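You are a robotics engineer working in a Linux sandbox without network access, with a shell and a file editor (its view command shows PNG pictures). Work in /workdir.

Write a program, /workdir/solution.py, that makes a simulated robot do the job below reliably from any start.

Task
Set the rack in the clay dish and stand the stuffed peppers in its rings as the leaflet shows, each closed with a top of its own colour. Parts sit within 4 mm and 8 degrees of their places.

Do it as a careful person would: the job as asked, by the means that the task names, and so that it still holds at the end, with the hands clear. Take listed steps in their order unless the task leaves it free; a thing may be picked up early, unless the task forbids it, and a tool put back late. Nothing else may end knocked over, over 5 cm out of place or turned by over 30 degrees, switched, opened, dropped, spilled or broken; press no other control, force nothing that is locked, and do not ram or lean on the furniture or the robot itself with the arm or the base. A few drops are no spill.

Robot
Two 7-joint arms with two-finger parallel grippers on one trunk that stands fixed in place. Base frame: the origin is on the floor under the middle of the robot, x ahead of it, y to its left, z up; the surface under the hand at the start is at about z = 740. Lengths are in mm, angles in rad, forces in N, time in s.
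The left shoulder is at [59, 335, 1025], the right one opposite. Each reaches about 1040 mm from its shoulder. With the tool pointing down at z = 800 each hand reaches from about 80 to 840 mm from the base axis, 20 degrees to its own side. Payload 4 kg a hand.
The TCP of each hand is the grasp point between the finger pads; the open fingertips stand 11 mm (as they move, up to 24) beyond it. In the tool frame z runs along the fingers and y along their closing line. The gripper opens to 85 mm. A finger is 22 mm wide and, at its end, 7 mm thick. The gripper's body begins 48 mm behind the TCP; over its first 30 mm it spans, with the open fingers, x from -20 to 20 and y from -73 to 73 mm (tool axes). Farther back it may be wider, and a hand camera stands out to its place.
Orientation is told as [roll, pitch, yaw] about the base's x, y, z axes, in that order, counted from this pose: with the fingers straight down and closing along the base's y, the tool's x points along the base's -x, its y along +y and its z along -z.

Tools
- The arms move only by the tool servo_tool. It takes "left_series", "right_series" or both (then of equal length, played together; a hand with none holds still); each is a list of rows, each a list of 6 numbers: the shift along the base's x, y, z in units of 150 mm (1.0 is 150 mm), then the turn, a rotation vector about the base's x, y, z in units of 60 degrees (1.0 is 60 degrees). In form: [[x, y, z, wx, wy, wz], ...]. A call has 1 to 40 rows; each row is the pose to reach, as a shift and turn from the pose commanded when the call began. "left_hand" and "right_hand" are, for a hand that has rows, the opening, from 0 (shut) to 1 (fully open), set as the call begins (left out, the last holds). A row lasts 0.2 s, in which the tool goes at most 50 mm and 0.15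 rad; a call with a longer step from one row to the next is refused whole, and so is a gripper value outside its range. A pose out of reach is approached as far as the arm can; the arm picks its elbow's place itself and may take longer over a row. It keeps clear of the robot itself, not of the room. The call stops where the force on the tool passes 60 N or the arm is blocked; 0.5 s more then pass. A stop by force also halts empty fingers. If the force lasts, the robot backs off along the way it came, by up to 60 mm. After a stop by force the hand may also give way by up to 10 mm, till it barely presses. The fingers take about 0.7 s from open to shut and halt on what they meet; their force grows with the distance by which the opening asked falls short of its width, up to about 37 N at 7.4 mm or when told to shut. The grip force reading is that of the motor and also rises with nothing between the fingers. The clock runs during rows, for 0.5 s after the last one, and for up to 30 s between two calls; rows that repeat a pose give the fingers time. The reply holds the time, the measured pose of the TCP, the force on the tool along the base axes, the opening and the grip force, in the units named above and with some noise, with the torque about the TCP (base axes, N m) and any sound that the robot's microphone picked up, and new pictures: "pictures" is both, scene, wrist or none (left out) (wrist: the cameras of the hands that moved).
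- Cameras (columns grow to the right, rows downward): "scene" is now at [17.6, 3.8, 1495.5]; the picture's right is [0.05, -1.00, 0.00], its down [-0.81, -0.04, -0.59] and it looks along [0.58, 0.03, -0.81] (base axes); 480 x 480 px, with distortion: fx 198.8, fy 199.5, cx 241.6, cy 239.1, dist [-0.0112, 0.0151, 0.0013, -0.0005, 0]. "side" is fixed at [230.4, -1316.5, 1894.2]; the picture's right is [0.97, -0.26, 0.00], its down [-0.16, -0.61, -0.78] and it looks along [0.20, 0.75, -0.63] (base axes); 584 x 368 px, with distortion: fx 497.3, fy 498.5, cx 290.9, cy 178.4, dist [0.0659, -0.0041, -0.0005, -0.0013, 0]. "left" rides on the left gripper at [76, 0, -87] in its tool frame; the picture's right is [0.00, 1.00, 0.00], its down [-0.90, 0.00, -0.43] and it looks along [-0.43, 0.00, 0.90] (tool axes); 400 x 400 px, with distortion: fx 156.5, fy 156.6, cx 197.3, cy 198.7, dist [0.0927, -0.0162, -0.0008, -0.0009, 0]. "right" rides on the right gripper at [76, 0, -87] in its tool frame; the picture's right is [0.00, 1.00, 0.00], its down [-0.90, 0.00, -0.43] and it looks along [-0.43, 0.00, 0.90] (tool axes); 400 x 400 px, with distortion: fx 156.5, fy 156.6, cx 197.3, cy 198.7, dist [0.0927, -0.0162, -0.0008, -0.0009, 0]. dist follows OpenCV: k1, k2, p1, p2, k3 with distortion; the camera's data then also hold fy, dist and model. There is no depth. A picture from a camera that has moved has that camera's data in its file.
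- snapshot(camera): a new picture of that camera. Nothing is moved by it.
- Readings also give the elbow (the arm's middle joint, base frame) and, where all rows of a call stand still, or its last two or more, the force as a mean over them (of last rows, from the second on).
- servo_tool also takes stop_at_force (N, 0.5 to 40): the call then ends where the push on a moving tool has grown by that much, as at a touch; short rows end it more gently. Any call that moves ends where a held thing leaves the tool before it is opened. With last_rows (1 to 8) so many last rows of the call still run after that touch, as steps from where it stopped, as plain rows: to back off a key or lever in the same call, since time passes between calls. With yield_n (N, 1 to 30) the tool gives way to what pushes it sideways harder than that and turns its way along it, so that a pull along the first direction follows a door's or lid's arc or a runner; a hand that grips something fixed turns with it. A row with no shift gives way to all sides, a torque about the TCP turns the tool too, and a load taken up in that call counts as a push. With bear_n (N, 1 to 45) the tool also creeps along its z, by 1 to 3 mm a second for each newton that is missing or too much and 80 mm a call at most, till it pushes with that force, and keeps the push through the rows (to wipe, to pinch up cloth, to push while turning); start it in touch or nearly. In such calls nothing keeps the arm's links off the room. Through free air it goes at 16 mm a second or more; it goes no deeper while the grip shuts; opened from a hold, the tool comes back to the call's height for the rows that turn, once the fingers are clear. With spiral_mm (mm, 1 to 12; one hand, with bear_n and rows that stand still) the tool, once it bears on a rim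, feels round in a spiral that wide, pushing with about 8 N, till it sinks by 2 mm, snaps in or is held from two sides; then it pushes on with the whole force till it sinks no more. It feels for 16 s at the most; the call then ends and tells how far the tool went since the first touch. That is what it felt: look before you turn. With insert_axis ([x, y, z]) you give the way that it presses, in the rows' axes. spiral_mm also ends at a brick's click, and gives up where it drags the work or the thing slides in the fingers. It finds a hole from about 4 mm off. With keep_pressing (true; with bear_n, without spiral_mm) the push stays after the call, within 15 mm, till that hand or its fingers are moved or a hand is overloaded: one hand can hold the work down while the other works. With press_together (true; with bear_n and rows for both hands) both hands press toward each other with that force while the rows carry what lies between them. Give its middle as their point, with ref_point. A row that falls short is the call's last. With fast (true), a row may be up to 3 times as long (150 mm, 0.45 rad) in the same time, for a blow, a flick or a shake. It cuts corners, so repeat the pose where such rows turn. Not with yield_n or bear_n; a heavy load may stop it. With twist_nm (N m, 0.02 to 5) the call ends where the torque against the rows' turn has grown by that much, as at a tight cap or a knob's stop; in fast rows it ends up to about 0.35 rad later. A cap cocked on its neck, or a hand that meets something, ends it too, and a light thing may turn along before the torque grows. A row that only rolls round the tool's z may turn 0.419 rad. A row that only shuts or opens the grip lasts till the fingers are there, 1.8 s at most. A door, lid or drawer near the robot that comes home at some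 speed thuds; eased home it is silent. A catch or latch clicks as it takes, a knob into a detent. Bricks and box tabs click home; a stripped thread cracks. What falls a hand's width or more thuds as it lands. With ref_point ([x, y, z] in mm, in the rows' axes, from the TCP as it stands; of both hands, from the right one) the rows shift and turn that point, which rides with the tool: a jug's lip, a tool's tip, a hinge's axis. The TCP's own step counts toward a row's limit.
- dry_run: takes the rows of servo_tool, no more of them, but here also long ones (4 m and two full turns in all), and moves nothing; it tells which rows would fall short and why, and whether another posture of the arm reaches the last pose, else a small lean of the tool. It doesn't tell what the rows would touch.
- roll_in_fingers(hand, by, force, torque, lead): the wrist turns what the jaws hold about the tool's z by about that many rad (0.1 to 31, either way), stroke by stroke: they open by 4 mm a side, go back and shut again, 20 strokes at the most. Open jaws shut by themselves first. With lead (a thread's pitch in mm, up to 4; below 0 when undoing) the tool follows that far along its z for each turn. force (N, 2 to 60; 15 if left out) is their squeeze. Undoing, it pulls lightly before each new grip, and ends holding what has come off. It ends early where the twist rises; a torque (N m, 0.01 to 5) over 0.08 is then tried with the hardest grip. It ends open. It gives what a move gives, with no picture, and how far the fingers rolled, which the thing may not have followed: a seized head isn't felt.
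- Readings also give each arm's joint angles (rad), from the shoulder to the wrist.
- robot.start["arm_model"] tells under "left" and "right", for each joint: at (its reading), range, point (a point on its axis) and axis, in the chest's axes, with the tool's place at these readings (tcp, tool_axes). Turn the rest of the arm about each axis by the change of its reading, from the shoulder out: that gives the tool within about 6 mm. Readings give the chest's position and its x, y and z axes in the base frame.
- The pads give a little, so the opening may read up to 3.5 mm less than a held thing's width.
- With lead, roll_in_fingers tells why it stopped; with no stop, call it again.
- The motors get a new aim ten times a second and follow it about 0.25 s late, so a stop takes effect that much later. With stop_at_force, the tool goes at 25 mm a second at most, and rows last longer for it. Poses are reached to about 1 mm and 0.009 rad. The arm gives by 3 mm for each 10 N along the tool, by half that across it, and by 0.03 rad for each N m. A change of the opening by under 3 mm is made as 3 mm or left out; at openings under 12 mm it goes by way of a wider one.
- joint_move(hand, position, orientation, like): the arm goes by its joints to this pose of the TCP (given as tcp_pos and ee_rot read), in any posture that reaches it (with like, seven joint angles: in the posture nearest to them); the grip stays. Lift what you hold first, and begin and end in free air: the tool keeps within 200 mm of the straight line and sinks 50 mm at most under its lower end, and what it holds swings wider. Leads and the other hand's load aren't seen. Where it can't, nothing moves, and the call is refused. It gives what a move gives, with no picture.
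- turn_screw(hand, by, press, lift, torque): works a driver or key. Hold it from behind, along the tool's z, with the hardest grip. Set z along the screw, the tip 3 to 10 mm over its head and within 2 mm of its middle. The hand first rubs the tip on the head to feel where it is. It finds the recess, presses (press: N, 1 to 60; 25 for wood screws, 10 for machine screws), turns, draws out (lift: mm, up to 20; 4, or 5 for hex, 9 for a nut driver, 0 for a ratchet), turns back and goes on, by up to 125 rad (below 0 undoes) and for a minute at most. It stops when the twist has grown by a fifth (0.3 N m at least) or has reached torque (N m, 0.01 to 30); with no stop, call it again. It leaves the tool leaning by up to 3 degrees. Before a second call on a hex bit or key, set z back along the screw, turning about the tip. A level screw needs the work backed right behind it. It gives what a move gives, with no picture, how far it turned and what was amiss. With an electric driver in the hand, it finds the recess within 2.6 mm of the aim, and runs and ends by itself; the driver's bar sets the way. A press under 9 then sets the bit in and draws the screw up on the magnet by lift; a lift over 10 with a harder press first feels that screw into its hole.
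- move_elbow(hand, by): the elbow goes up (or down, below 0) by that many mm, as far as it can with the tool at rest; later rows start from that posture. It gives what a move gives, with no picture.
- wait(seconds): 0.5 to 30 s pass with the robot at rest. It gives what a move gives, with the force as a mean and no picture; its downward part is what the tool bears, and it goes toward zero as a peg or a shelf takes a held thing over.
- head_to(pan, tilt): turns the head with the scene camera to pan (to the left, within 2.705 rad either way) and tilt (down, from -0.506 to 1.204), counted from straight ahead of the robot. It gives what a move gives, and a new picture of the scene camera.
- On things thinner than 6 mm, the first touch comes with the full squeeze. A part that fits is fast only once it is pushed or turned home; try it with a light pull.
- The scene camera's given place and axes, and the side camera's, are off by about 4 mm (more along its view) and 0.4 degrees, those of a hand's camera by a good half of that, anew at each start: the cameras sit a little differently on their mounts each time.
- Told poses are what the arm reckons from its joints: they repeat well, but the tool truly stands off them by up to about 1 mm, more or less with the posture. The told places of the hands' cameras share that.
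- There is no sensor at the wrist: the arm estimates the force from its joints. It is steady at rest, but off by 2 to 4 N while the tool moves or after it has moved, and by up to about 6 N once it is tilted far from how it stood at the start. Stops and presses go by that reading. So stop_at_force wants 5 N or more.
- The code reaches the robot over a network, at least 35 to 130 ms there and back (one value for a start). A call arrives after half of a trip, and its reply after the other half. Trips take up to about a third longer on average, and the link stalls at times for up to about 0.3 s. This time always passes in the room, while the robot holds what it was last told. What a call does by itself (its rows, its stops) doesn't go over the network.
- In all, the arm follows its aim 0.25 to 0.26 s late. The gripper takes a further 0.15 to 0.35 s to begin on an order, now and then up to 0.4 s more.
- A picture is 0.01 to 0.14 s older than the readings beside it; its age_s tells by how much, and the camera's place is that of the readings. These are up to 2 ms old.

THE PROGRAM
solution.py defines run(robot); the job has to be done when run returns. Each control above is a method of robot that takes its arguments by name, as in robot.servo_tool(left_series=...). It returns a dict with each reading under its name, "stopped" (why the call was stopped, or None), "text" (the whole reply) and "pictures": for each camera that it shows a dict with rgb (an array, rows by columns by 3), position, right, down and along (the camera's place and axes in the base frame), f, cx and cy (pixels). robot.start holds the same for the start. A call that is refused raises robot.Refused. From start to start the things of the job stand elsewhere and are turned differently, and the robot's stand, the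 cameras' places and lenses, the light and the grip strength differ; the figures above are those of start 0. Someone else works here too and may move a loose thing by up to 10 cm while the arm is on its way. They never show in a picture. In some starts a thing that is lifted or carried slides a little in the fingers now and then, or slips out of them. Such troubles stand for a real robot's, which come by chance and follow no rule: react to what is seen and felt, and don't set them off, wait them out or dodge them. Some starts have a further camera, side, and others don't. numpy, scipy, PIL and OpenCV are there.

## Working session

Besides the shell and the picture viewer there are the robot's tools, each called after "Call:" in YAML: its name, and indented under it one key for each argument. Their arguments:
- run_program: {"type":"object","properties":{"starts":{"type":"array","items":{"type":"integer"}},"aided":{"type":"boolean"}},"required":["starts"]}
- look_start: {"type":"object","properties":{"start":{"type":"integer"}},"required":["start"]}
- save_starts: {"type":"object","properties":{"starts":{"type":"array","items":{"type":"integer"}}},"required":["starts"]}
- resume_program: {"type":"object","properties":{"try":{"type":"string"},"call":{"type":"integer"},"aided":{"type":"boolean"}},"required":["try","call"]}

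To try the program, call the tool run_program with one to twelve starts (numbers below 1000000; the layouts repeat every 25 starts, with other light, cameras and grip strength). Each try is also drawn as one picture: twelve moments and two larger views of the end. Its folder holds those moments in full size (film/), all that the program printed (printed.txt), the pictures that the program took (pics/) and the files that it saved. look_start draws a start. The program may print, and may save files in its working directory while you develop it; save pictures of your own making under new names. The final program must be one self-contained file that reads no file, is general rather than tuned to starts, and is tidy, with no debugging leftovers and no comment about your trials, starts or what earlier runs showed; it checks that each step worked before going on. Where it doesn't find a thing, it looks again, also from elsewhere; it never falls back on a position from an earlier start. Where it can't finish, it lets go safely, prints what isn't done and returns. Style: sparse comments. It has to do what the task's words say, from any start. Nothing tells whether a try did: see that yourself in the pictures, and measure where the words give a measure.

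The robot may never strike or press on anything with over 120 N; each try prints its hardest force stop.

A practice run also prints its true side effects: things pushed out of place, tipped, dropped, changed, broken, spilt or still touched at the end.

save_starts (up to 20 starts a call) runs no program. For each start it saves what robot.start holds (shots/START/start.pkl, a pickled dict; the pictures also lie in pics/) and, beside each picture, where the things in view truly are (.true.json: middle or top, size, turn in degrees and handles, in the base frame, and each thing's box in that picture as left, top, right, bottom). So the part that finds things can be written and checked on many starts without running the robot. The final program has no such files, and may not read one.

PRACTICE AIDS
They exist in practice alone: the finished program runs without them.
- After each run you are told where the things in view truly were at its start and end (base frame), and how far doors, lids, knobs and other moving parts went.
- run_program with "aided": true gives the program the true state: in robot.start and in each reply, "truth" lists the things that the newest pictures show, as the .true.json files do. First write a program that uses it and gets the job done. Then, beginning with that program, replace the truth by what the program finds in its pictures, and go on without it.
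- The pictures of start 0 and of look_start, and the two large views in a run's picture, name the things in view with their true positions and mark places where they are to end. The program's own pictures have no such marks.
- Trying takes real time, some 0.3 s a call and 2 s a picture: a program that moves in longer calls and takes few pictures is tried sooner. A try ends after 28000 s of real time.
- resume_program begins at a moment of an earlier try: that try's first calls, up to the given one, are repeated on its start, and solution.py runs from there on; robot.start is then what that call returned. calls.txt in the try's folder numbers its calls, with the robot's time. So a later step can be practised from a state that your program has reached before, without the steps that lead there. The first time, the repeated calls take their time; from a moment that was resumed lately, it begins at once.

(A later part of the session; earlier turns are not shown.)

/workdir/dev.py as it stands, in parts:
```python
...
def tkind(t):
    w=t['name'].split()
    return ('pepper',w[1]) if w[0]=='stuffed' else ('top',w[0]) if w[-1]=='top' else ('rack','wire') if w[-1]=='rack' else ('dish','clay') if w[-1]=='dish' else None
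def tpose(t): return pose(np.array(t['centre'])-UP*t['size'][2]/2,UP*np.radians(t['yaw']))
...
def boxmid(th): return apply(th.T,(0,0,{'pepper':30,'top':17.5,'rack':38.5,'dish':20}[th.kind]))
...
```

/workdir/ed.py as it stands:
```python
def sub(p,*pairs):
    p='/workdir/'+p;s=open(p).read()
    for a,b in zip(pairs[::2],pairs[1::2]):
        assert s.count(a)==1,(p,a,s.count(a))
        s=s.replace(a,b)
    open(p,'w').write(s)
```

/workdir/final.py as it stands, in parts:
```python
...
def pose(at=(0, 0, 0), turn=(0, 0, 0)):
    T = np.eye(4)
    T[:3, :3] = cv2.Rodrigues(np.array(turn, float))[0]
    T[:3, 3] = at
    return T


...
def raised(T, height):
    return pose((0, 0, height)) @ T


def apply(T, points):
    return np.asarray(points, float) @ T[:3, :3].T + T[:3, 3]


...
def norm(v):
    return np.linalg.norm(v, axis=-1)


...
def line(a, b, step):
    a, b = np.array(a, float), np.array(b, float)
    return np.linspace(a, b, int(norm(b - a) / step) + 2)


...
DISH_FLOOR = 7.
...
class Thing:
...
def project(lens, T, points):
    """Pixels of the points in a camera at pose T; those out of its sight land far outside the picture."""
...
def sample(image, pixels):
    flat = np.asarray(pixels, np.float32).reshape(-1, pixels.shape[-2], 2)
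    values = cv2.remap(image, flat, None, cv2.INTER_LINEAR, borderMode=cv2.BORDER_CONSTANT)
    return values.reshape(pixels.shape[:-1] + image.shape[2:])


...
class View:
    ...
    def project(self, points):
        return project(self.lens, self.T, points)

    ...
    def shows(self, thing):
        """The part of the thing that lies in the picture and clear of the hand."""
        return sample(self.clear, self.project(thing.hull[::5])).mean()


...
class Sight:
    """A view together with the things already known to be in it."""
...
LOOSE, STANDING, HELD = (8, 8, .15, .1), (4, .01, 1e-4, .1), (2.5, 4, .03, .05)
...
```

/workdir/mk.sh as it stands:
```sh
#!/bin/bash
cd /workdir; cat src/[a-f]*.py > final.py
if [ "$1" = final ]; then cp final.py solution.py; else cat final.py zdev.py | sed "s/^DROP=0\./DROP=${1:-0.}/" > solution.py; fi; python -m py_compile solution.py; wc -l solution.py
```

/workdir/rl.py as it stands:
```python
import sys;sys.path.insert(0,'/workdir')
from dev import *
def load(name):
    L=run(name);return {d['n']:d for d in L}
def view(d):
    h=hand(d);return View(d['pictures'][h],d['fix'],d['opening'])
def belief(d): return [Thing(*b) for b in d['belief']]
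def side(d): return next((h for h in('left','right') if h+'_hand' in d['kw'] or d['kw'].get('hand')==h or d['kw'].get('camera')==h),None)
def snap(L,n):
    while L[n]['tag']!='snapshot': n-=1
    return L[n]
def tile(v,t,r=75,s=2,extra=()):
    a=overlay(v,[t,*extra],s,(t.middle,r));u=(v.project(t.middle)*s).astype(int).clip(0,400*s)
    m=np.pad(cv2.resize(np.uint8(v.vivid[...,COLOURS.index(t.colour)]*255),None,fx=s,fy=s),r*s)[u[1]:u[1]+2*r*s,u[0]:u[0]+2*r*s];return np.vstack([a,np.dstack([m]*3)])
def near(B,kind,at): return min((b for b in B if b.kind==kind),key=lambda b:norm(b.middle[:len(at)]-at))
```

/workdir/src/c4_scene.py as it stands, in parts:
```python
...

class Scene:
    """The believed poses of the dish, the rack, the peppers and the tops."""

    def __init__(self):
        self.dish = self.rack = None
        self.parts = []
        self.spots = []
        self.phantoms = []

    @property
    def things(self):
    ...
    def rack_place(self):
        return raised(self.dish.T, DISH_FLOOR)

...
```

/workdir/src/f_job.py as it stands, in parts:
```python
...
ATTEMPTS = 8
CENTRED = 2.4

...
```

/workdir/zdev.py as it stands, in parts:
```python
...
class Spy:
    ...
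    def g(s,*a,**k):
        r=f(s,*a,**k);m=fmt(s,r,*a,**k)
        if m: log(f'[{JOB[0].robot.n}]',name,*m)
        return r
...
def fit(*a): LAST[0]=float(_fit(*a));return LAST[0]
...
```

```bash
cd /workdir && cat > /tmp/v16.py <<'E'
from rl import *
import collections
rows=[]
for r in ('014_start3','016_start2','016_start7','014_start5','014_start10'):
    L=load(r);g=collections.defaultdict(list)
    for n,d in L.items():
        if d['tag']!='snapshot' or not d.get('truth') or n>230: continue
        T={tkind(t)[0]:t for t in d['truth'] if tkind(t)}
        if 'dish' not in T or 'rack' not in T or abs(T['rack']['centre'][2]-797.5)>1.6 or norm(np.subtract(T['rack']['centre'],T['dish']['centre'])[:2])>6: continue
        v=view(d);B=belief(d)
        if len(B)<2 or B[1].T[2,3]>765 or v.shows(B[0])<.8 or norm((v.eye-B[0].middle)[:2])>90: continue
        th=Thing('rack','wire',tpose(T['rack']));th.T[2,3]=759
        fit(th,[Sight(v,[b for b in B if b is not B[1]])],(6,4,3,2),STANDING);e=(boxmid(th)-T['rack']['centre'])*(1,1,0)
        D=pose(e)@tpose(T['dish']);D[2,3]=752;s=np.arange(-14,14.1,.25)
        for a,hw,ts in ((0,118,np.r_[-80:-45:3,45:80:3]),(1,106,np.arange(-85,85,4.))):
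            for sg in(-1,1):
                P=np.zeros((len(ts),len(s),3));P[...,a]=sg*(hw+s);P[...,1-a]=ts[:,None];P[...,2]=38;u=v.project(apply(D,P));ok=sample(v.clear,u).min(1)>.9
                w=D[:3,a]*sg;k=('+x' if w[0]>0 else '-x') if abs(w[0])>.7 else ('+y' if w[1]>0 else '-y')
                if ok.sum()>5: g[k].append(np.median(sample(np.float32(v.lens['rgb']),u)[ok],0))
    ims=[]
    for k in('+x','-x','+y','-y'):
        m=np.mean(g[k],0);im=np.full((200,339,3),255,np.uint8);im[170:]=np.repeat(m[:,::-1],3,0)[None]
        for c,col in enumerate([(0,0,255),(0,160,0),(255,0,0)]): cv2.polylines(im,[np.int32(np.c_[np.arange(len(m))*3,170-m[:,c]*.75])],False,col,1,cv2.LINE_AA)
        cv2.line(im,(168,0),(168,170),(0,0,0));cv2.putText(im,r[4:]+k,(5,15),0,.5,(0,0,0));ims.append(im)
    rows.append(np.hstack(ims))
cv2.imwrite('/tmp/a.png',np.vstack(rows))
E
python - < /tmp/v16.py
```

```text
(no output)
```

View /tmp/a.png

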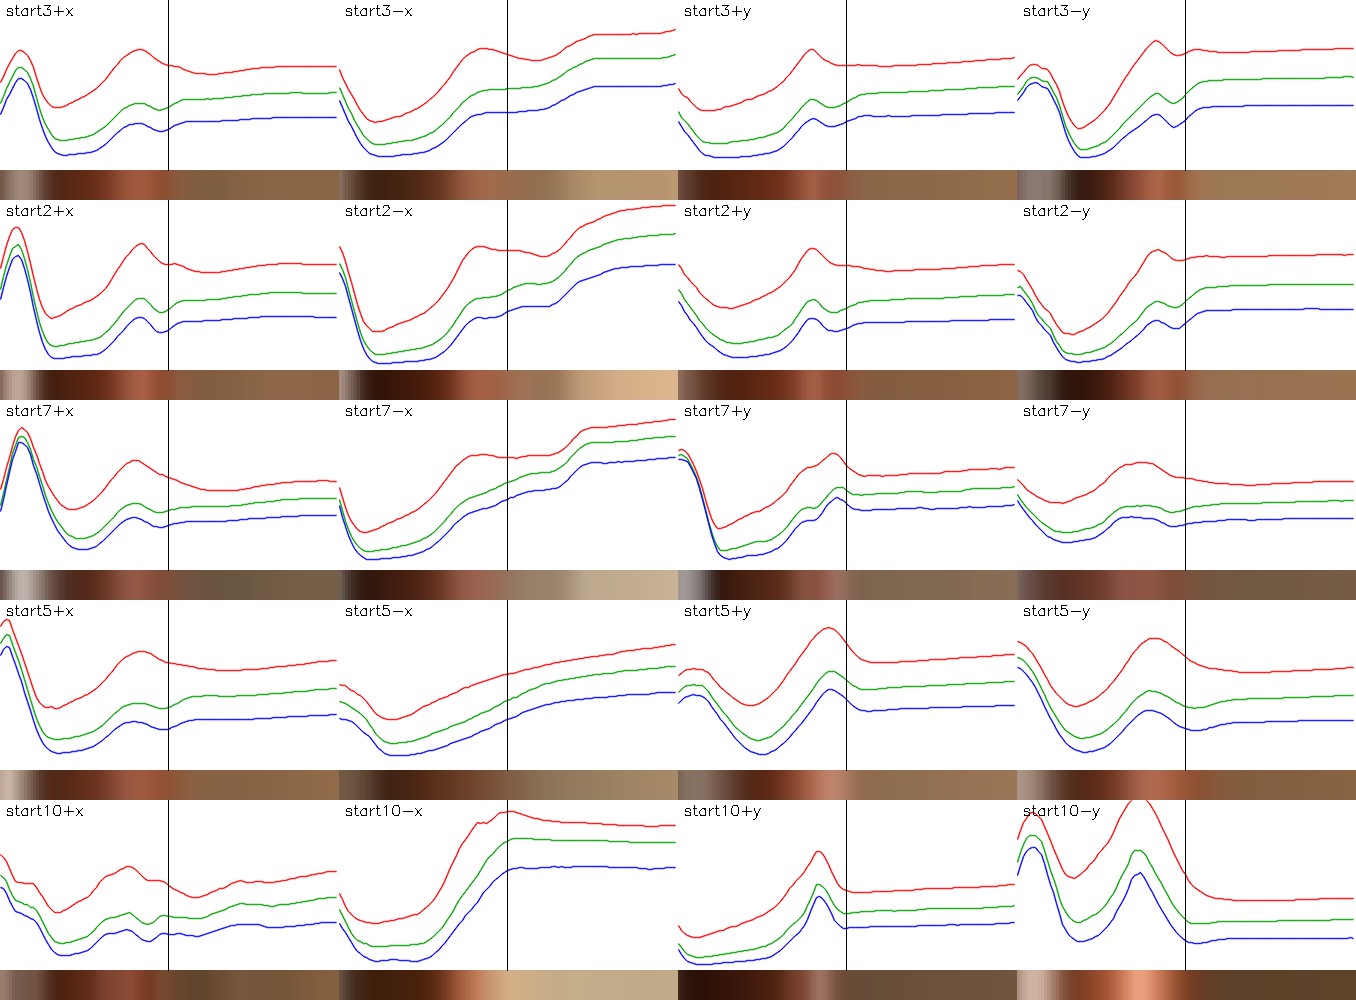

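```bash
cd /workdir && python - <<'E'
from ed import sub
sub('src/c4_scene.py','''        return raised(self.dish.T, DISH_FLOOR)''','''        return pose(-GLOSS_SHIFT) @ raised(self.dish.T, DISH_FLOOR)''',
'''

class Scene:''','''
# Gloss pales the dish's rim on the side of the room's light, which shifts its outline by this much.
GLOSS_SHIFT = np.array([1., -.5, 0])


class Scene:''')
sub('src/f_job.py','CENTRED = 2.4','CENTRED = 2.2')
E
./mk.sh
```

```text
1485 solution.py
```

Call:
run_program:
  starts: [10,1,4,6,8,11]
  aided: true

```text
start 10: the program ran to its end; ended at 740 s after 493 calls; force stops 0; side effects: none; picture: runs/017_start10/film.png
truly, at the start (base frame, mm): clay dish middle [673.0, -32.0, 772.0], turned -8.0 degrees; pepper rack middle [747.0, 284.0, 790.0], turned 89.0 degrees; stuffed yellow pepper middle [643.0, -310.0, 782.0], turned -90.0 degrees; yellow pepper top middle [558.0, 266.0, 769.0], turned 37.0 degrees; stuffed red pepper middle [643.0, -225.0, 782.0], turned -53.0 degrees; red pepper top middle [500.0, -420.0, 760.0], turned 15.0 degrees; stuffed red pepper middle [771.0, -401.0, 782.0], turned 44.0 degrees; red pepper top middle [496.0, 189.0, 757.0], turned 63.0 degrees; stuffed green pepper middle [725.0, -225.0, 782.0], turned 21.0 degrees; green pepper top middle [483.0, -196.0, 757.0], turned -104.0 degrees; stuffed green pepper middle [643.0, -395.0, 782.0], turned 58.0 degrees; green pepper top middle [612.0, -478.0, 757.0], turned -152.0 degrees; stuffed green pepper middle [725.0, -310.0, 782.0], turned 95.0 degrees; green pepper top middle [503.0, 349.0, 762.0], turned -115.0 degrees; stuffed green pepper middle [807.0, -310.0, 782.0], turned 132.0 degrees; green pepper top middle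 [801.0, -195.0, 769.0], turned -180.0 degrees
truly, at the end (base frame, mm): clay dish middle [673.0, -32.0, 772.0], turned -8.0 degrees; pepper rack middle [674.0, -32.0, 797.0], turned -8.0 degrees; stuffed yellow pepper middle [674.0, -32.0, 789.0], turned -71.0 degrees; yellow pepper top middle [674.0, -33.0, 830.0], turned -48.0 degrees; stuffed red pepper middle [741.0, -41.0, 789.0], turned -9.0 degrees; red pepper top middle [607.0, -21.0, 830.0], turned 159.0 degrees; stuffed red pepper middle [606.0, -21.0, 789.0], turned 35.0 degrees; red pepper top middle [741.0, -42.0, 830.0], turned 139.0 degrees; stuffed green pepper middle [715.0, 23.0, 789.0], turned 93.0 degrees; green pepper top middle [649.0, 33.0, 830.0], turned -1.0 degrees; stuffed green pepper middle [699.0, -96.0, 789.0], turned -6.0 degrees; green pepper top middle [632.0, -87.0, 830.0], turned -91.0 degrees; stuffed green pepper middle [650.0, 32.0, 789.0], turned 90.0 degrees; green pepper top middle [700.0, -96.0, 830.0], turned -21.0 degrees; stuffed green pepper middle [631.0, -85.0, 789.0], turned -163.0 degrees; green pepper top middle [715.0, 22.0, 830.0], turned -165.0 degrees

start 1: the program ran to its end; ended at 801 s after 516 calls; force stops 0; side effects: none; picture: runs/017_start1/film.png
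truly, at the start (base frame, mm): clay dish middle [650.0, 125.0, 772.0], turned -90.0 degrees; pepper rack middle [733.0, 413.0, 790.0], turned -90.0 degrees; stuffed yellow pepper middle [643.0, -160.0, 782.0], turned -90.0 degrees; yellow pepper top middle [497.0, 425.0, 757.0], turned -2.0 degrees; stuffed red pepper middle [643.0, -75.0, 782.0], turned -53.0 degrees; red pepper top middle [479.0, -216.0, 757.0], turned 120.0 degrees; stuffed red pepper middle [743.0, -242.0, 782.0], turned -117.0 degrees; red pepper top middle [577.0, 371.0, 769.0], turned 153.0 degrees; stuffed green pepper middle [725.0, -75.0, 782.0], turned 21.0 degrees; green pepper top middle [468.0, -132.0, 757.0], turned 59.0 degrees; stuffed green pepper middle [643.0, -245.0, 782.0], turned 58.0 degrees; green pepper top middle [537.0, -141.0, 769.0], turned -105.0 degrees; stuffed green pepper middle [746.0, -155.0, 782.0], turned -122.0 degrees; green pepper top middle [506.0, 513.0, 763.0], turned -26.0 degrees; stuffed green pepper middle [835.0, -191.0, 782.0], turned 124.0 degrees; green pepper top middle [807.0, -75.0, 769.0], turned -132.0 degrees
truly, at the end (base frame, mm): clay dish middle [650.0, 125.0, 772.0], turned -90.0 degrees; pepper rack middle [650.0, 127.0, 797.0], turned -90.0 degrees; stuffed yellow pepper middle [650.0, 125.0, 789.0], turned -114.0 degrees; yellow pepper top middle [650.0, 123.0, 830.0], turned -30.0 degrees; stuffed red pepper middle [649.0, 194.0, 789.0], turned -92.0 degrees; red pepper top middle [652.0, 57.0, 830.0], turned -140.0 degrees; stuffed red pepper middle [651.0, 58.0, 789.0], turned -31.0 degrees; red pepper top middle [650.0, 192.0, 830.0], turned 89.0 degrees; stuffed green pepper middle [591.0, 161.0, 789.0], turned 26.0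 degrees; green pepper top middle [590.0, 92.0, 830.0], turned -7.0 degrees; stuffed green pepper middle [709.0, 162.0, 789.0], turned 142.0 degrees; green pepper top middle [590.0, 159.0, 830.0], turned -150.0 degrees; stuffed green pepper middle [591.0, 93.0, 789.0], turned -107.0 degrees; green pepper top middle [709.0, 160.0, 830.0], turned -152.0 degrees; stuffed green pepper middle [709.0, 93.0, 789.0], turned 129.0 degrees; green pepper top middle [708.0, 93.0, 830.0], turned -99.0 degrees
Looking again: the wire rack is not where it was.

start 4: the program ran to its end; ended at 803 s after 498 calls; force stops 0; side effects: none; picture: runs/017_start4/film.png
truly, at the start (base frame, mm): clay dish middle [651.0, 60.0, 772.0], turned -174.0 degrees; pepper rack middle [733.0, 313.0, 790.0], turned -90.0 degrees; stuffed yellow pepper middle [643.0, -260.0, 782.0], turned -90.0 degrees; yellow pepper top middle [471.0, 164.0, 757.0], turned 2.0 degrees; stuffed red pepper middle [643.0, -175.0, 782.0], turned -53.0 degrees; red pepper top middle [498.0, -392.0, 760.0], turned 69.0 degrees; stuffed red pepper middle [685.0, -358.0, 782.0], turned -143.0 degrees; red pepper top middle [553.0, 366.0, 769.0], turned -27.0 degrees; stuffed green pepper middle [725.0, -175.0, 782.0], turned 21.0 degrees; green pepper top middle [531.0, -182.0, 769.0], turned 96.0 degrees; stuffed green pepper middle [807.0, -381.0, 782.0], turned -126.0 degrees; green pepper top middle [468.0, -311.0, 757.0], turned -147.0 degrees; stuffed green pepper middle [725.0, -260.0, 782.0], turned 95.0 degrees; green pepper top middle [475.0, 261.0, 757.0], turned -51.0 degrees; stuffed green pepper middle [827.0, -291.0, 782.0], turned 168.0 degrees; green pepper top middle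 [807.0, -175.0, 769.0], turned -132.0 degrees
truly, at the end (base frame, mm): clay dish middle [651.0, 60.0, 772.0], turned -174.0 degrees; pepper rack middle [651.0, 62.0, 797.0], turned -174.0 degrees; stuffed yellow pepper middle [651.0, 61.0, 789.0], turned -14.0 degrees; yellow pepper top middle [650.0, 61.0, 830.0], turned 99.0 degrees; stuffed red pepper middle [718.0, 69.0, 789.0], turned 5.0 degrees; red pepper top middle [585.0, 53.0, 830.0], turned -119.0 degrees; stuffed red pepper middle [584.0, 53.0, 789.0], turned -115.0 degrees; red pepper top middle [718.0, 69.0, 830.0], turned -128.0 degrees; stuffed green pepper middle [678.0, 124.0, 789.0], turned 62.0 degrees; green pepper top middle [612.0, 118.0, 830.0], turned 97.0 degrees; stuffed green pepper middle [692.0, 6.0, 789.0], turned -111.0 degrees; green pepper top middle [693.0, 9.0, 830.0], turned -39.0 degrees; stuffed green pepper middle [612.0, 117.0, 789.0], turned 164.0 degrees; green pepper top middle [677.0, 124.0, 830.0], turned -160.0 degrees; stuffed green pepper middle [624.0, 1.0, 789.0], turned -142.0 degrees; green pepper top middle [624.0, 0.0, 830.0], turned -108.0 degrees

start 6: the program ran to its end; ended at 745 s after 495 calls; force stops 0; side effects: none; picture: runs/017_start6/film.png
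truly, at the start (base frame, mm): clay dish middle [650.0, 175.0, 772.0], turned -90.0 degrees; pepper rack middle [733.0, 463.0, 790.0], turned -90.0 degrees; stuffed yellow pepper middle [643.0, -110.0, 782.0], turned -90.0 degrees; yellow pepper top middle [489.0, 259.0, 757.0], turned 78.0 degrees; stuffed red pepper middle [643.0, -25.0, 782.0], turned -53.0 degrees; red pepper top middle [611.0, -269.0, 757.0], turned 166.0 degrees; stuffed red pepper middle [767.0, -219.0, 782.0], turned -98.0 degrees; red pepper top middle [526.0, 545.0, 769.0], turned 80.0 degrees; stuffed green pepper middle [725.0, -25.0, 782.0], turned 21.0 degrees; green pepper top middle [502.0, -144.0, 760.0], turned -55.0 degrees; stuffed green pepper middle [685.0, -202.0, 782.0], turned 100.0 degrees; green pepper top middle [525.0, -230.0, 769.0], turned 93.0 degrees; stuffed green pepper middle [725.0, -110.0, 782.0], turned 95.0 degrees; green pepper top middle [483.0, 397.0, 757.0], turned 169.0 degrees; stuffed green pepper middle [832.0, -129.0, 782.0], turned 142.0 degrees; green pepper top middle [807.0, -25.0, 769.0], turned -132.0 degrees
truly, at the end (base frame, mm): clay dish middle [650.0, 175.0, 772.0], turned -90.0 degrees; pepper rack middle [650.0, 175.0, 797.0], turned -90.0 degrees; stuffed yellow pepper middle [650.0, 175.0, 789.0], turned -27.0 degrees; yellow pepper top middle [649.0, 173.0, 830.0], turned 80.0 degrees; stuffed red pepper middle [649.0, 243.0, 789.0], turned -86.0 degrees; red pepper top middle [649.0, 104.0, 830.0], turned -108.0 degrees; stuffed red pepper middle [648.0, 106.0, 789.0], turned -25.0 degrees; red pepper top middle [649.0, 242.0, 830.0], turned -19.0 degrees; stuffed green pepper middle [591.0, 211.0, 789.0], turned 25.0 degrees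; green pepper top middle [708.0, 140.0, 830.0], turned -87.0 degrees; stuffed green pepper middle [708.0, 210.0, 789.0], turned 63.0 degrees; green pepper top middle [708.0, 210.0, 830.0], turned 138.0 degrees; stuffed green pepper middle [591.0, 142.0, 789.0], turned 103.0 degrees; green pepper top middle [591.0, 209.0, 830.0], turned 139.0 degrees; stuffed green pepper middle [709.0, 141.0, 789.0], turned 133.0 degrees; green pepper top middle [592.0, 143.0, 830.0], turned -177.0 degrees

start 8: the program ran to its end; ended at 742 s after 488 calls; force stops 0; side effects: none; picture: runs/017_start8/film.png
truly, at the start (base frame, mm): clay dish middle [653.0, 139.0, 772.0], turned 1.0 degrees; pepper rack middle [733.0, 463.0, 790.0], turned -90.0 degrees; stuffed yellow pepper middle [643.0, -110.0, 782.0], turned -90.0 degrees; yellow pepper top middle [577.0, 337.0, 769.0], turned 69.0 degrees; stuffed red pepper middle [643.0, -25.0, 782.0], turned -53.0 degrees; red pepper top middle [501.0, -198.0, 760.0], turned 148.0 degrees; stuffed red pepper middle [715.0, -237.0, 782.0], turned 89.0 degrees; red pepper top middle [498.0, 382.0, 757.0], turned -97.0 degrees; stuffed green pepper middle [832.0, -129.0, 782.0], turned 162.0 degrees; green pepper top middle [465.0, 110.0, 757.0], turned 78.0 degrees; stuffed green pepper middle [643.0, -195.0, 782.0], turned 58.0 degrees; green pepper top middle [501.0, -76.0, 762.0], turned 118.0 degrees; stuffed green pepper middle [731.0, -146.0, 782.0], turned -80.0 degrees; green pepper top middle [507.0, 520.0, 763.0], turned 5.0 degrees; stuffed green pepper middle [809.0, -19.0, 782.0], turned -3.0 degrees; green pepper top middle [816.0, -238.0, 769.0], turned 67.0 degrees
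truly, at the end (base frame, mm): clay dish middle [653.0, 139.0, 772.0], turned 1.0 degrees; pepper rack middle [653.0, 138.0, 797.0], turned -178.0 degrees; stuffed yellow pepper middle [653.0, 138.0, 789.0], turned -113.0 degrees; yellow pepper top middle [653.0, 137.0, 830.0], turned 7.0 degrees; stuffed red pepper middle [721.0, 142.0, 789.0], turned -24.0 degrees; red pepper top middle [585.0, 135.0, 830.0], turned 156.0 degrees; stuffed red pepper middle [584.0, 135.0, 789.0], turned 103.0 degrees; red pepper top middle [720.0, 140.0, 830.0], turned -28.0 degrees; stuffed green pepper middle [689.0, 81.0, 789.0], turned -145.0 degrees; green pepper top middle [686.0, 199.0, 830.0], turned 99.0 degrees; stuffed green pepper middle [621.0, 78.0, 789.0], turned 171.0 degrees; green pepper top middle [616.0, 196.0, 830.0], turned -50.0 degrees; stuffed green pepper middle [616.0, 196.0, 789.0], turned -35.0 degrees; green pepper top middle [688.0, 83.0, 830.0], turned -143.0 degrees; stuffed green pepper middle [685.0, 199.0, 789.0], turned -57.0 degrees; green pepper top middle [620.0, 77.0, 830.0], turned 84.0 degrees

start 11: the program ran to its end; ended at 1128 s after 745 calls; force stops 0; side effects: none; picture: runs/017_start11/film.png
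truly, at the start (base frame, mm): clay dish middle [650.0, 175.0, 772.0], turned -90.0 degrees; pepper rack middle [733.0, 463.0, 790.0], turned -90.0 degrees; stuffed yellow pepper middle [643.0, -110.0, 782.0], turned -90.0 degrees; yellow pepper top middle [526.0, 351.0, 769.0], turned -96.0 degrees; stuffed red pepper middle [649.0, 1.0, 782.0], turned 172.0 degrees; red pepper top middle [502.0, -182.0, 760.0], turned -23.0 degrees; stuffed red pepper middle [725.0, -195.0, 782.0], turned -16.0 degrees; red pepper top middle [502.0, 505.0, 762.0], turned -113.0 degrees; stuffed green pepper middle [725.0, -25.0, 782.0], turned 21.0 degrees; green pepper top middle [475.0, 183.0, 757.0], turned 157.0 degrees; stuffed green pepper middle [638.0, -218.0, 782.0], turned -113.0 degrees; green pepper top middle [482.0, -6.0, 757.0], turned -168.0 degrees; stuffed green pepper middle [725.0, -110.0, 782.0], turned 95.0 degrees; green pepper top middle [585.0, 577.0, 769.0], turned 161.0 degrees; stuffed green pepper middle [844.0, -206.0, 782.0], turned -102.0 degrees; green pepper top middle [816.0, -44.0, 769.0], turned -54.0 degrees
truly, at the end (base frame, mm): clay dish middle [650.0, 175.0, 772.0], turned -90.0 degrees; pepper rack middle [651.0, 174.0, 797.0], turned -90.0 degrees; stuffed yellow pepper middle [651.0, 173.0, 789.0], turned -117.0 degrees; yellow pepper top middle [650.0, 172.0, 830.0], turned -120.0 degrees; stuffed red pepper middle [651.0, 243.0, 789.0], turned -51.0 degrees; red pepper top middle [651.0, 106.0, 830.0], turned -19.0 degrees; stuffed red pepper middle [650.0, 107.0, 789.0], turned -39.0 degrees; red pepper top middle [652.0, 243.0, 830.0], turned 13.0 degrees; stuffed green pepper middle [593.0, 209.0, 789.0], turned 73.0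 degrees; green pepper top middle [594.0, 208.0, 830.0], turned 163.0 degrees; stuffed green pepper middle [711.0, 140.0, 789.0], turned -174.0 degrees; green pepper top middle [594.0, 139.0, 830.0], turned -101.0 degrees; stuffed green pepper middle [592.0, 141.0, 789.0], turned 110.0 degrees; green pepper top middle [711.0, 210.0, 830.0], turned 123.0 degrees; stuffed green pepper middle [711.0, 209.0, 789.0], turned -88.0 degrees; green pepper top middle [711.0, 141.0, 830.0], turned -68.0 degrees
Looking again: there is no way to set the green pepper down.
Looking again: there is no way to set the green pepper down.
Looking again: there is no way to set the green pepper down.
Looking again: there is no way to set the green pepper down.
Looking again: there is no way to set the green pepper down.
```

```bash
cd /workdir; python ev.py 017; grep -n -B12 -A1 "SETBACK" runs/017_start11/log.txt | cut -c1-130 | sed -n 1,32p; grep -B6 -A6 "SETBACK" runs/017_start1/log.txt | cut -c1-130
```

```text
017_start6 rack [0.  0.  6.5] max p-dish 2.1 p-rack 2.1 t-p 2.2 t-dish 2.8 tilt 0.0 z 830.0-830.0 end real 686.35 []
017_start10 rack [1.  0.  6.5] max p-dish 2.7 p-rack 1.7 t-p 2.2 t-dish 2.3 tilt 0.0 z 830.0-830.0 end real 700.07 []
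017_start8 rack [ 0.  -1.   6.5] max p-dish 2.9 p-rack 1.7 t-p 2.2 t-dish 2.8 tilt 0.0 z 830.0-830.0 end real 671.01 []
017_start4 rack [0.  2.  6.5] max p-dish 3.6 p-rack 2.1 t-p 3.2 t-dish 4.7 tilt 0.0 z 830.0-830.0 end real 726.33 []
017_start1 rack [0.  2.  6.5] max p-dish 2.8 p-rack 2.0 t-p 2.2 t-dish 2.5 tilt 0.0 z 830.0-830.0 end real 746.14 ['25']
017_start11 rack [ 1.  -1.   6.5] max p-dish 2.2 p-rack 1.7 t-p 2.8 t-dish 3.7 tilt 0.0 z 830.0-830.0 end real 942.20 ['214', '259', '304', '349', '394']
mean [ 0.24  0.52 -0.1   0.19  0.1  -0.55  0.33 -0.02] sd [1.01 1.27 0.77 0.91 0.84 1.18 1.31 1.69]
129-[196] feel_to [0.7 0.9 3.6] touch [-0.9, -0.9, 1.6] 46.40 8.60
130-[199] track 0.86 1 0.94 0.80 green pepper at [712. 139. 789.] tilt 0 err [ 1.3 -1.3 -0. ] true tilt 0
131-[199] === green pepper goal t 311.70
132-[206] track 0.88 2 0.90 0.87 green pepper at [ 845. -207.  784.] tilt 1 err [ 0.6 -1.1  1.8] true tilt 0
133-[206] track 0.81 2 0.80 0.81 green pepper at [ 845. -207.  782.] tilt 0 err [ 0.9 -0.9  0. ] true tilt 0
134-[206] measure True green pepper at [ 845. -207.  782.] tilt 0 err [ 0.9 -0.9  0. ] true tilt 0
135-[206] plan 6.33 right 47 0.48 True
136-[209] track 0.89 1 0.96 0.85 green pepper at [ 845. -208.  780.] tilt 1 err [ 0.8 -1.7 -1.8] true tilt 0
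137-[209] track 0.85 3 0.88 0.83 green pepper at [ 845. -207.  782.] tilt 0 err [ 1.  -1.4  0. ] true tilt 0
138-[210] feel_to [-0.7 -0.7  0.4] None [-1.4, -0.7, 0.9] 66.00 0.00
139-[211] track 0.92 1 0.93 0.91 green pepper at [ 844. -207.  780.] tilt 1 err [ 0.2 -1.4 -1.6] true tilt 0
140-[214] track 0.85 1 0.87 0.83 green pepper at [ 845. -210.  832.] tilt 1 err [ 0.3 -2.7 -4. ] true tilt 2
141:[214] !!! SETBACK there is no way to set the green pepper down
142-[217] feel_to [ 0.2 -0.2  1.6] None [0.2, 0.5, 2.6] 46.80 8.80
--
146-[243] track 0.81 10 0.70 0.89 green pepper at [ 846. -209.  782.] tilt 0 err [ 2.  -2.2 -0. ] true tilt 0
147-[243] update 10 16 missing {} real t 366.34
148-[243] === green pepper goal t 370.60
149-[250] track 0.83 2 0.73 0.90 green pepper at [ 843. -208.  784.] tilt 2 err [-0.8 -1.   1.5] true tilt 0
150-[250] track 0.81 2 0.70 0.89 green pepper at [ 845. -208.  782.] tilt 0 err [ 0.7 -1.4  0. ] true tilt 0
151-[250] measure True green pepper at [ 845. -208.  782.] tilt 0 err [ 0.7 -1.4  0. ] true tilt 0
152-[250] plan 6.46 right 47 0.48 True
153-[254] track 0.90 1 0.96 0.86 green pepper at [ 844. -209.  781.] tilt 1 err [ 0.4 -1.8 -1.3] true tilt 0
154-[254] track 0.85 3 0.79 0.89 green pepper at [ 845. -209.  782.] tilt 0 err [ 0.7 -1.5  0. ] true tilt 0
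155-[255] feel_to [-0.6 -1.  -0.8] None [-1.0, -2.0, 1.6] 66.40 0.10
156-[256] track 0.93 1 0.94 0.93 green pepper at [ 844. -208.  781.] tilt 1 err [ 0.3 -1.3 -1.5] true tilt 0
157-[259] track 0.90 1 0.92 0.89 green pepper at [ 844. -211.  833.] tilt 1 err [ 0.1 -1.8 -3.3] true tilt 0
158:[259] !!! SETBACK there is no way to set the green pepper down
159-[262] feel_to [-0.1 -0.7  1.9] None [-1.5, -2.2, 4.3] 46.80 8.80
--
162-[288] track 0.83 10 0.71 0.90 green pepper at [ 845. -211.  782.] tilt 0 err [ 2.1 -1.1 -0. ] true tilt 0
163-[288] update 10 16 missing {} real t 418.19
[15] update 8 16 missing {} real t 70.20
[15] === wire rack goal t 28.50
[21] track 0.93 3 0.93 0.91 clay dish at [650. 124. 772.] tilt 0 err [ 0.  -0.9  0. ] true tilt 0
[21] measure True clay dish at [650. 124. 772.] tilt 0 err [ 0.  -0.9  0. ] true tilt 0
[25] track FAIL 2 0.15 0.91 wire rack at [733. 413. 791.] tilt 0 err [45.  14.   0.5] true tilt 0
[25] measure FAIL wire rack at [733. 413. 791.] tilt 0 err [45.  14.   0.5] true tilt 0
[25] !!! SETBACK the wire rack is not where it was
[40] track 0.86 6 0.86 0.91 clay dish at [651. 125. 772.] tilt 0 err [ 1.1 -0.4  0. ] true tilt 0
[40] track 0.95 6 0.95 0.91 wire rack at [688. 399. 791.] tilt 0 err [-0.2  0.1  0.5] true tilt 0
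[40] update 6 16 missing {} real t 114.56
[40] === wire rack goal t 83.10
[47] track 0.94 3 0.94 0.91 clay dish at [650. 124. 772.] tilt 0 err [ 0.2 -0.8  0. ] true tilt 0
[47] measure True clay dish at [650. 124. 772.] tilt 0 err [ 0.2 -0.8  0. ] true tilt 0
```

```bash
cd /workdir && ls && wc -l src/*.py zdev.py && cat mk.sh
```

```text
__pycache__
base.py
calib.pkl
calib_fit.py
data.py
dev.py
ed.py
ev.py
final.py
geo.py
mk.sh
mont.py
p1_old.py
pics
rl.py
rl2.py
runs
shots
solution.py
src
start0
tl.py
zdev.py
   95 src/a_head.py
   91 src/b_shapes.py
  132 src/c1_view.py
  248 src/c2_round.py
   63 src/c3_big.py
  185 src/c4_scene.py
  116 src/d_arm.py
  157 src/e_plan.py
  326 src/f_job.py
   72 zdev.py
 1485 total
#!/bin/bash
cd /workdir; cat src/[a-f]*.py > final.py
if [ "$1" = final ]; then cp final.py solution.py; else cat final.py zdev.py | sed "s/^DROP=0\./DROP=${1:-0.}/" > solution.py; fi; python -m py_compile solution.py; wc -l solution.py
```

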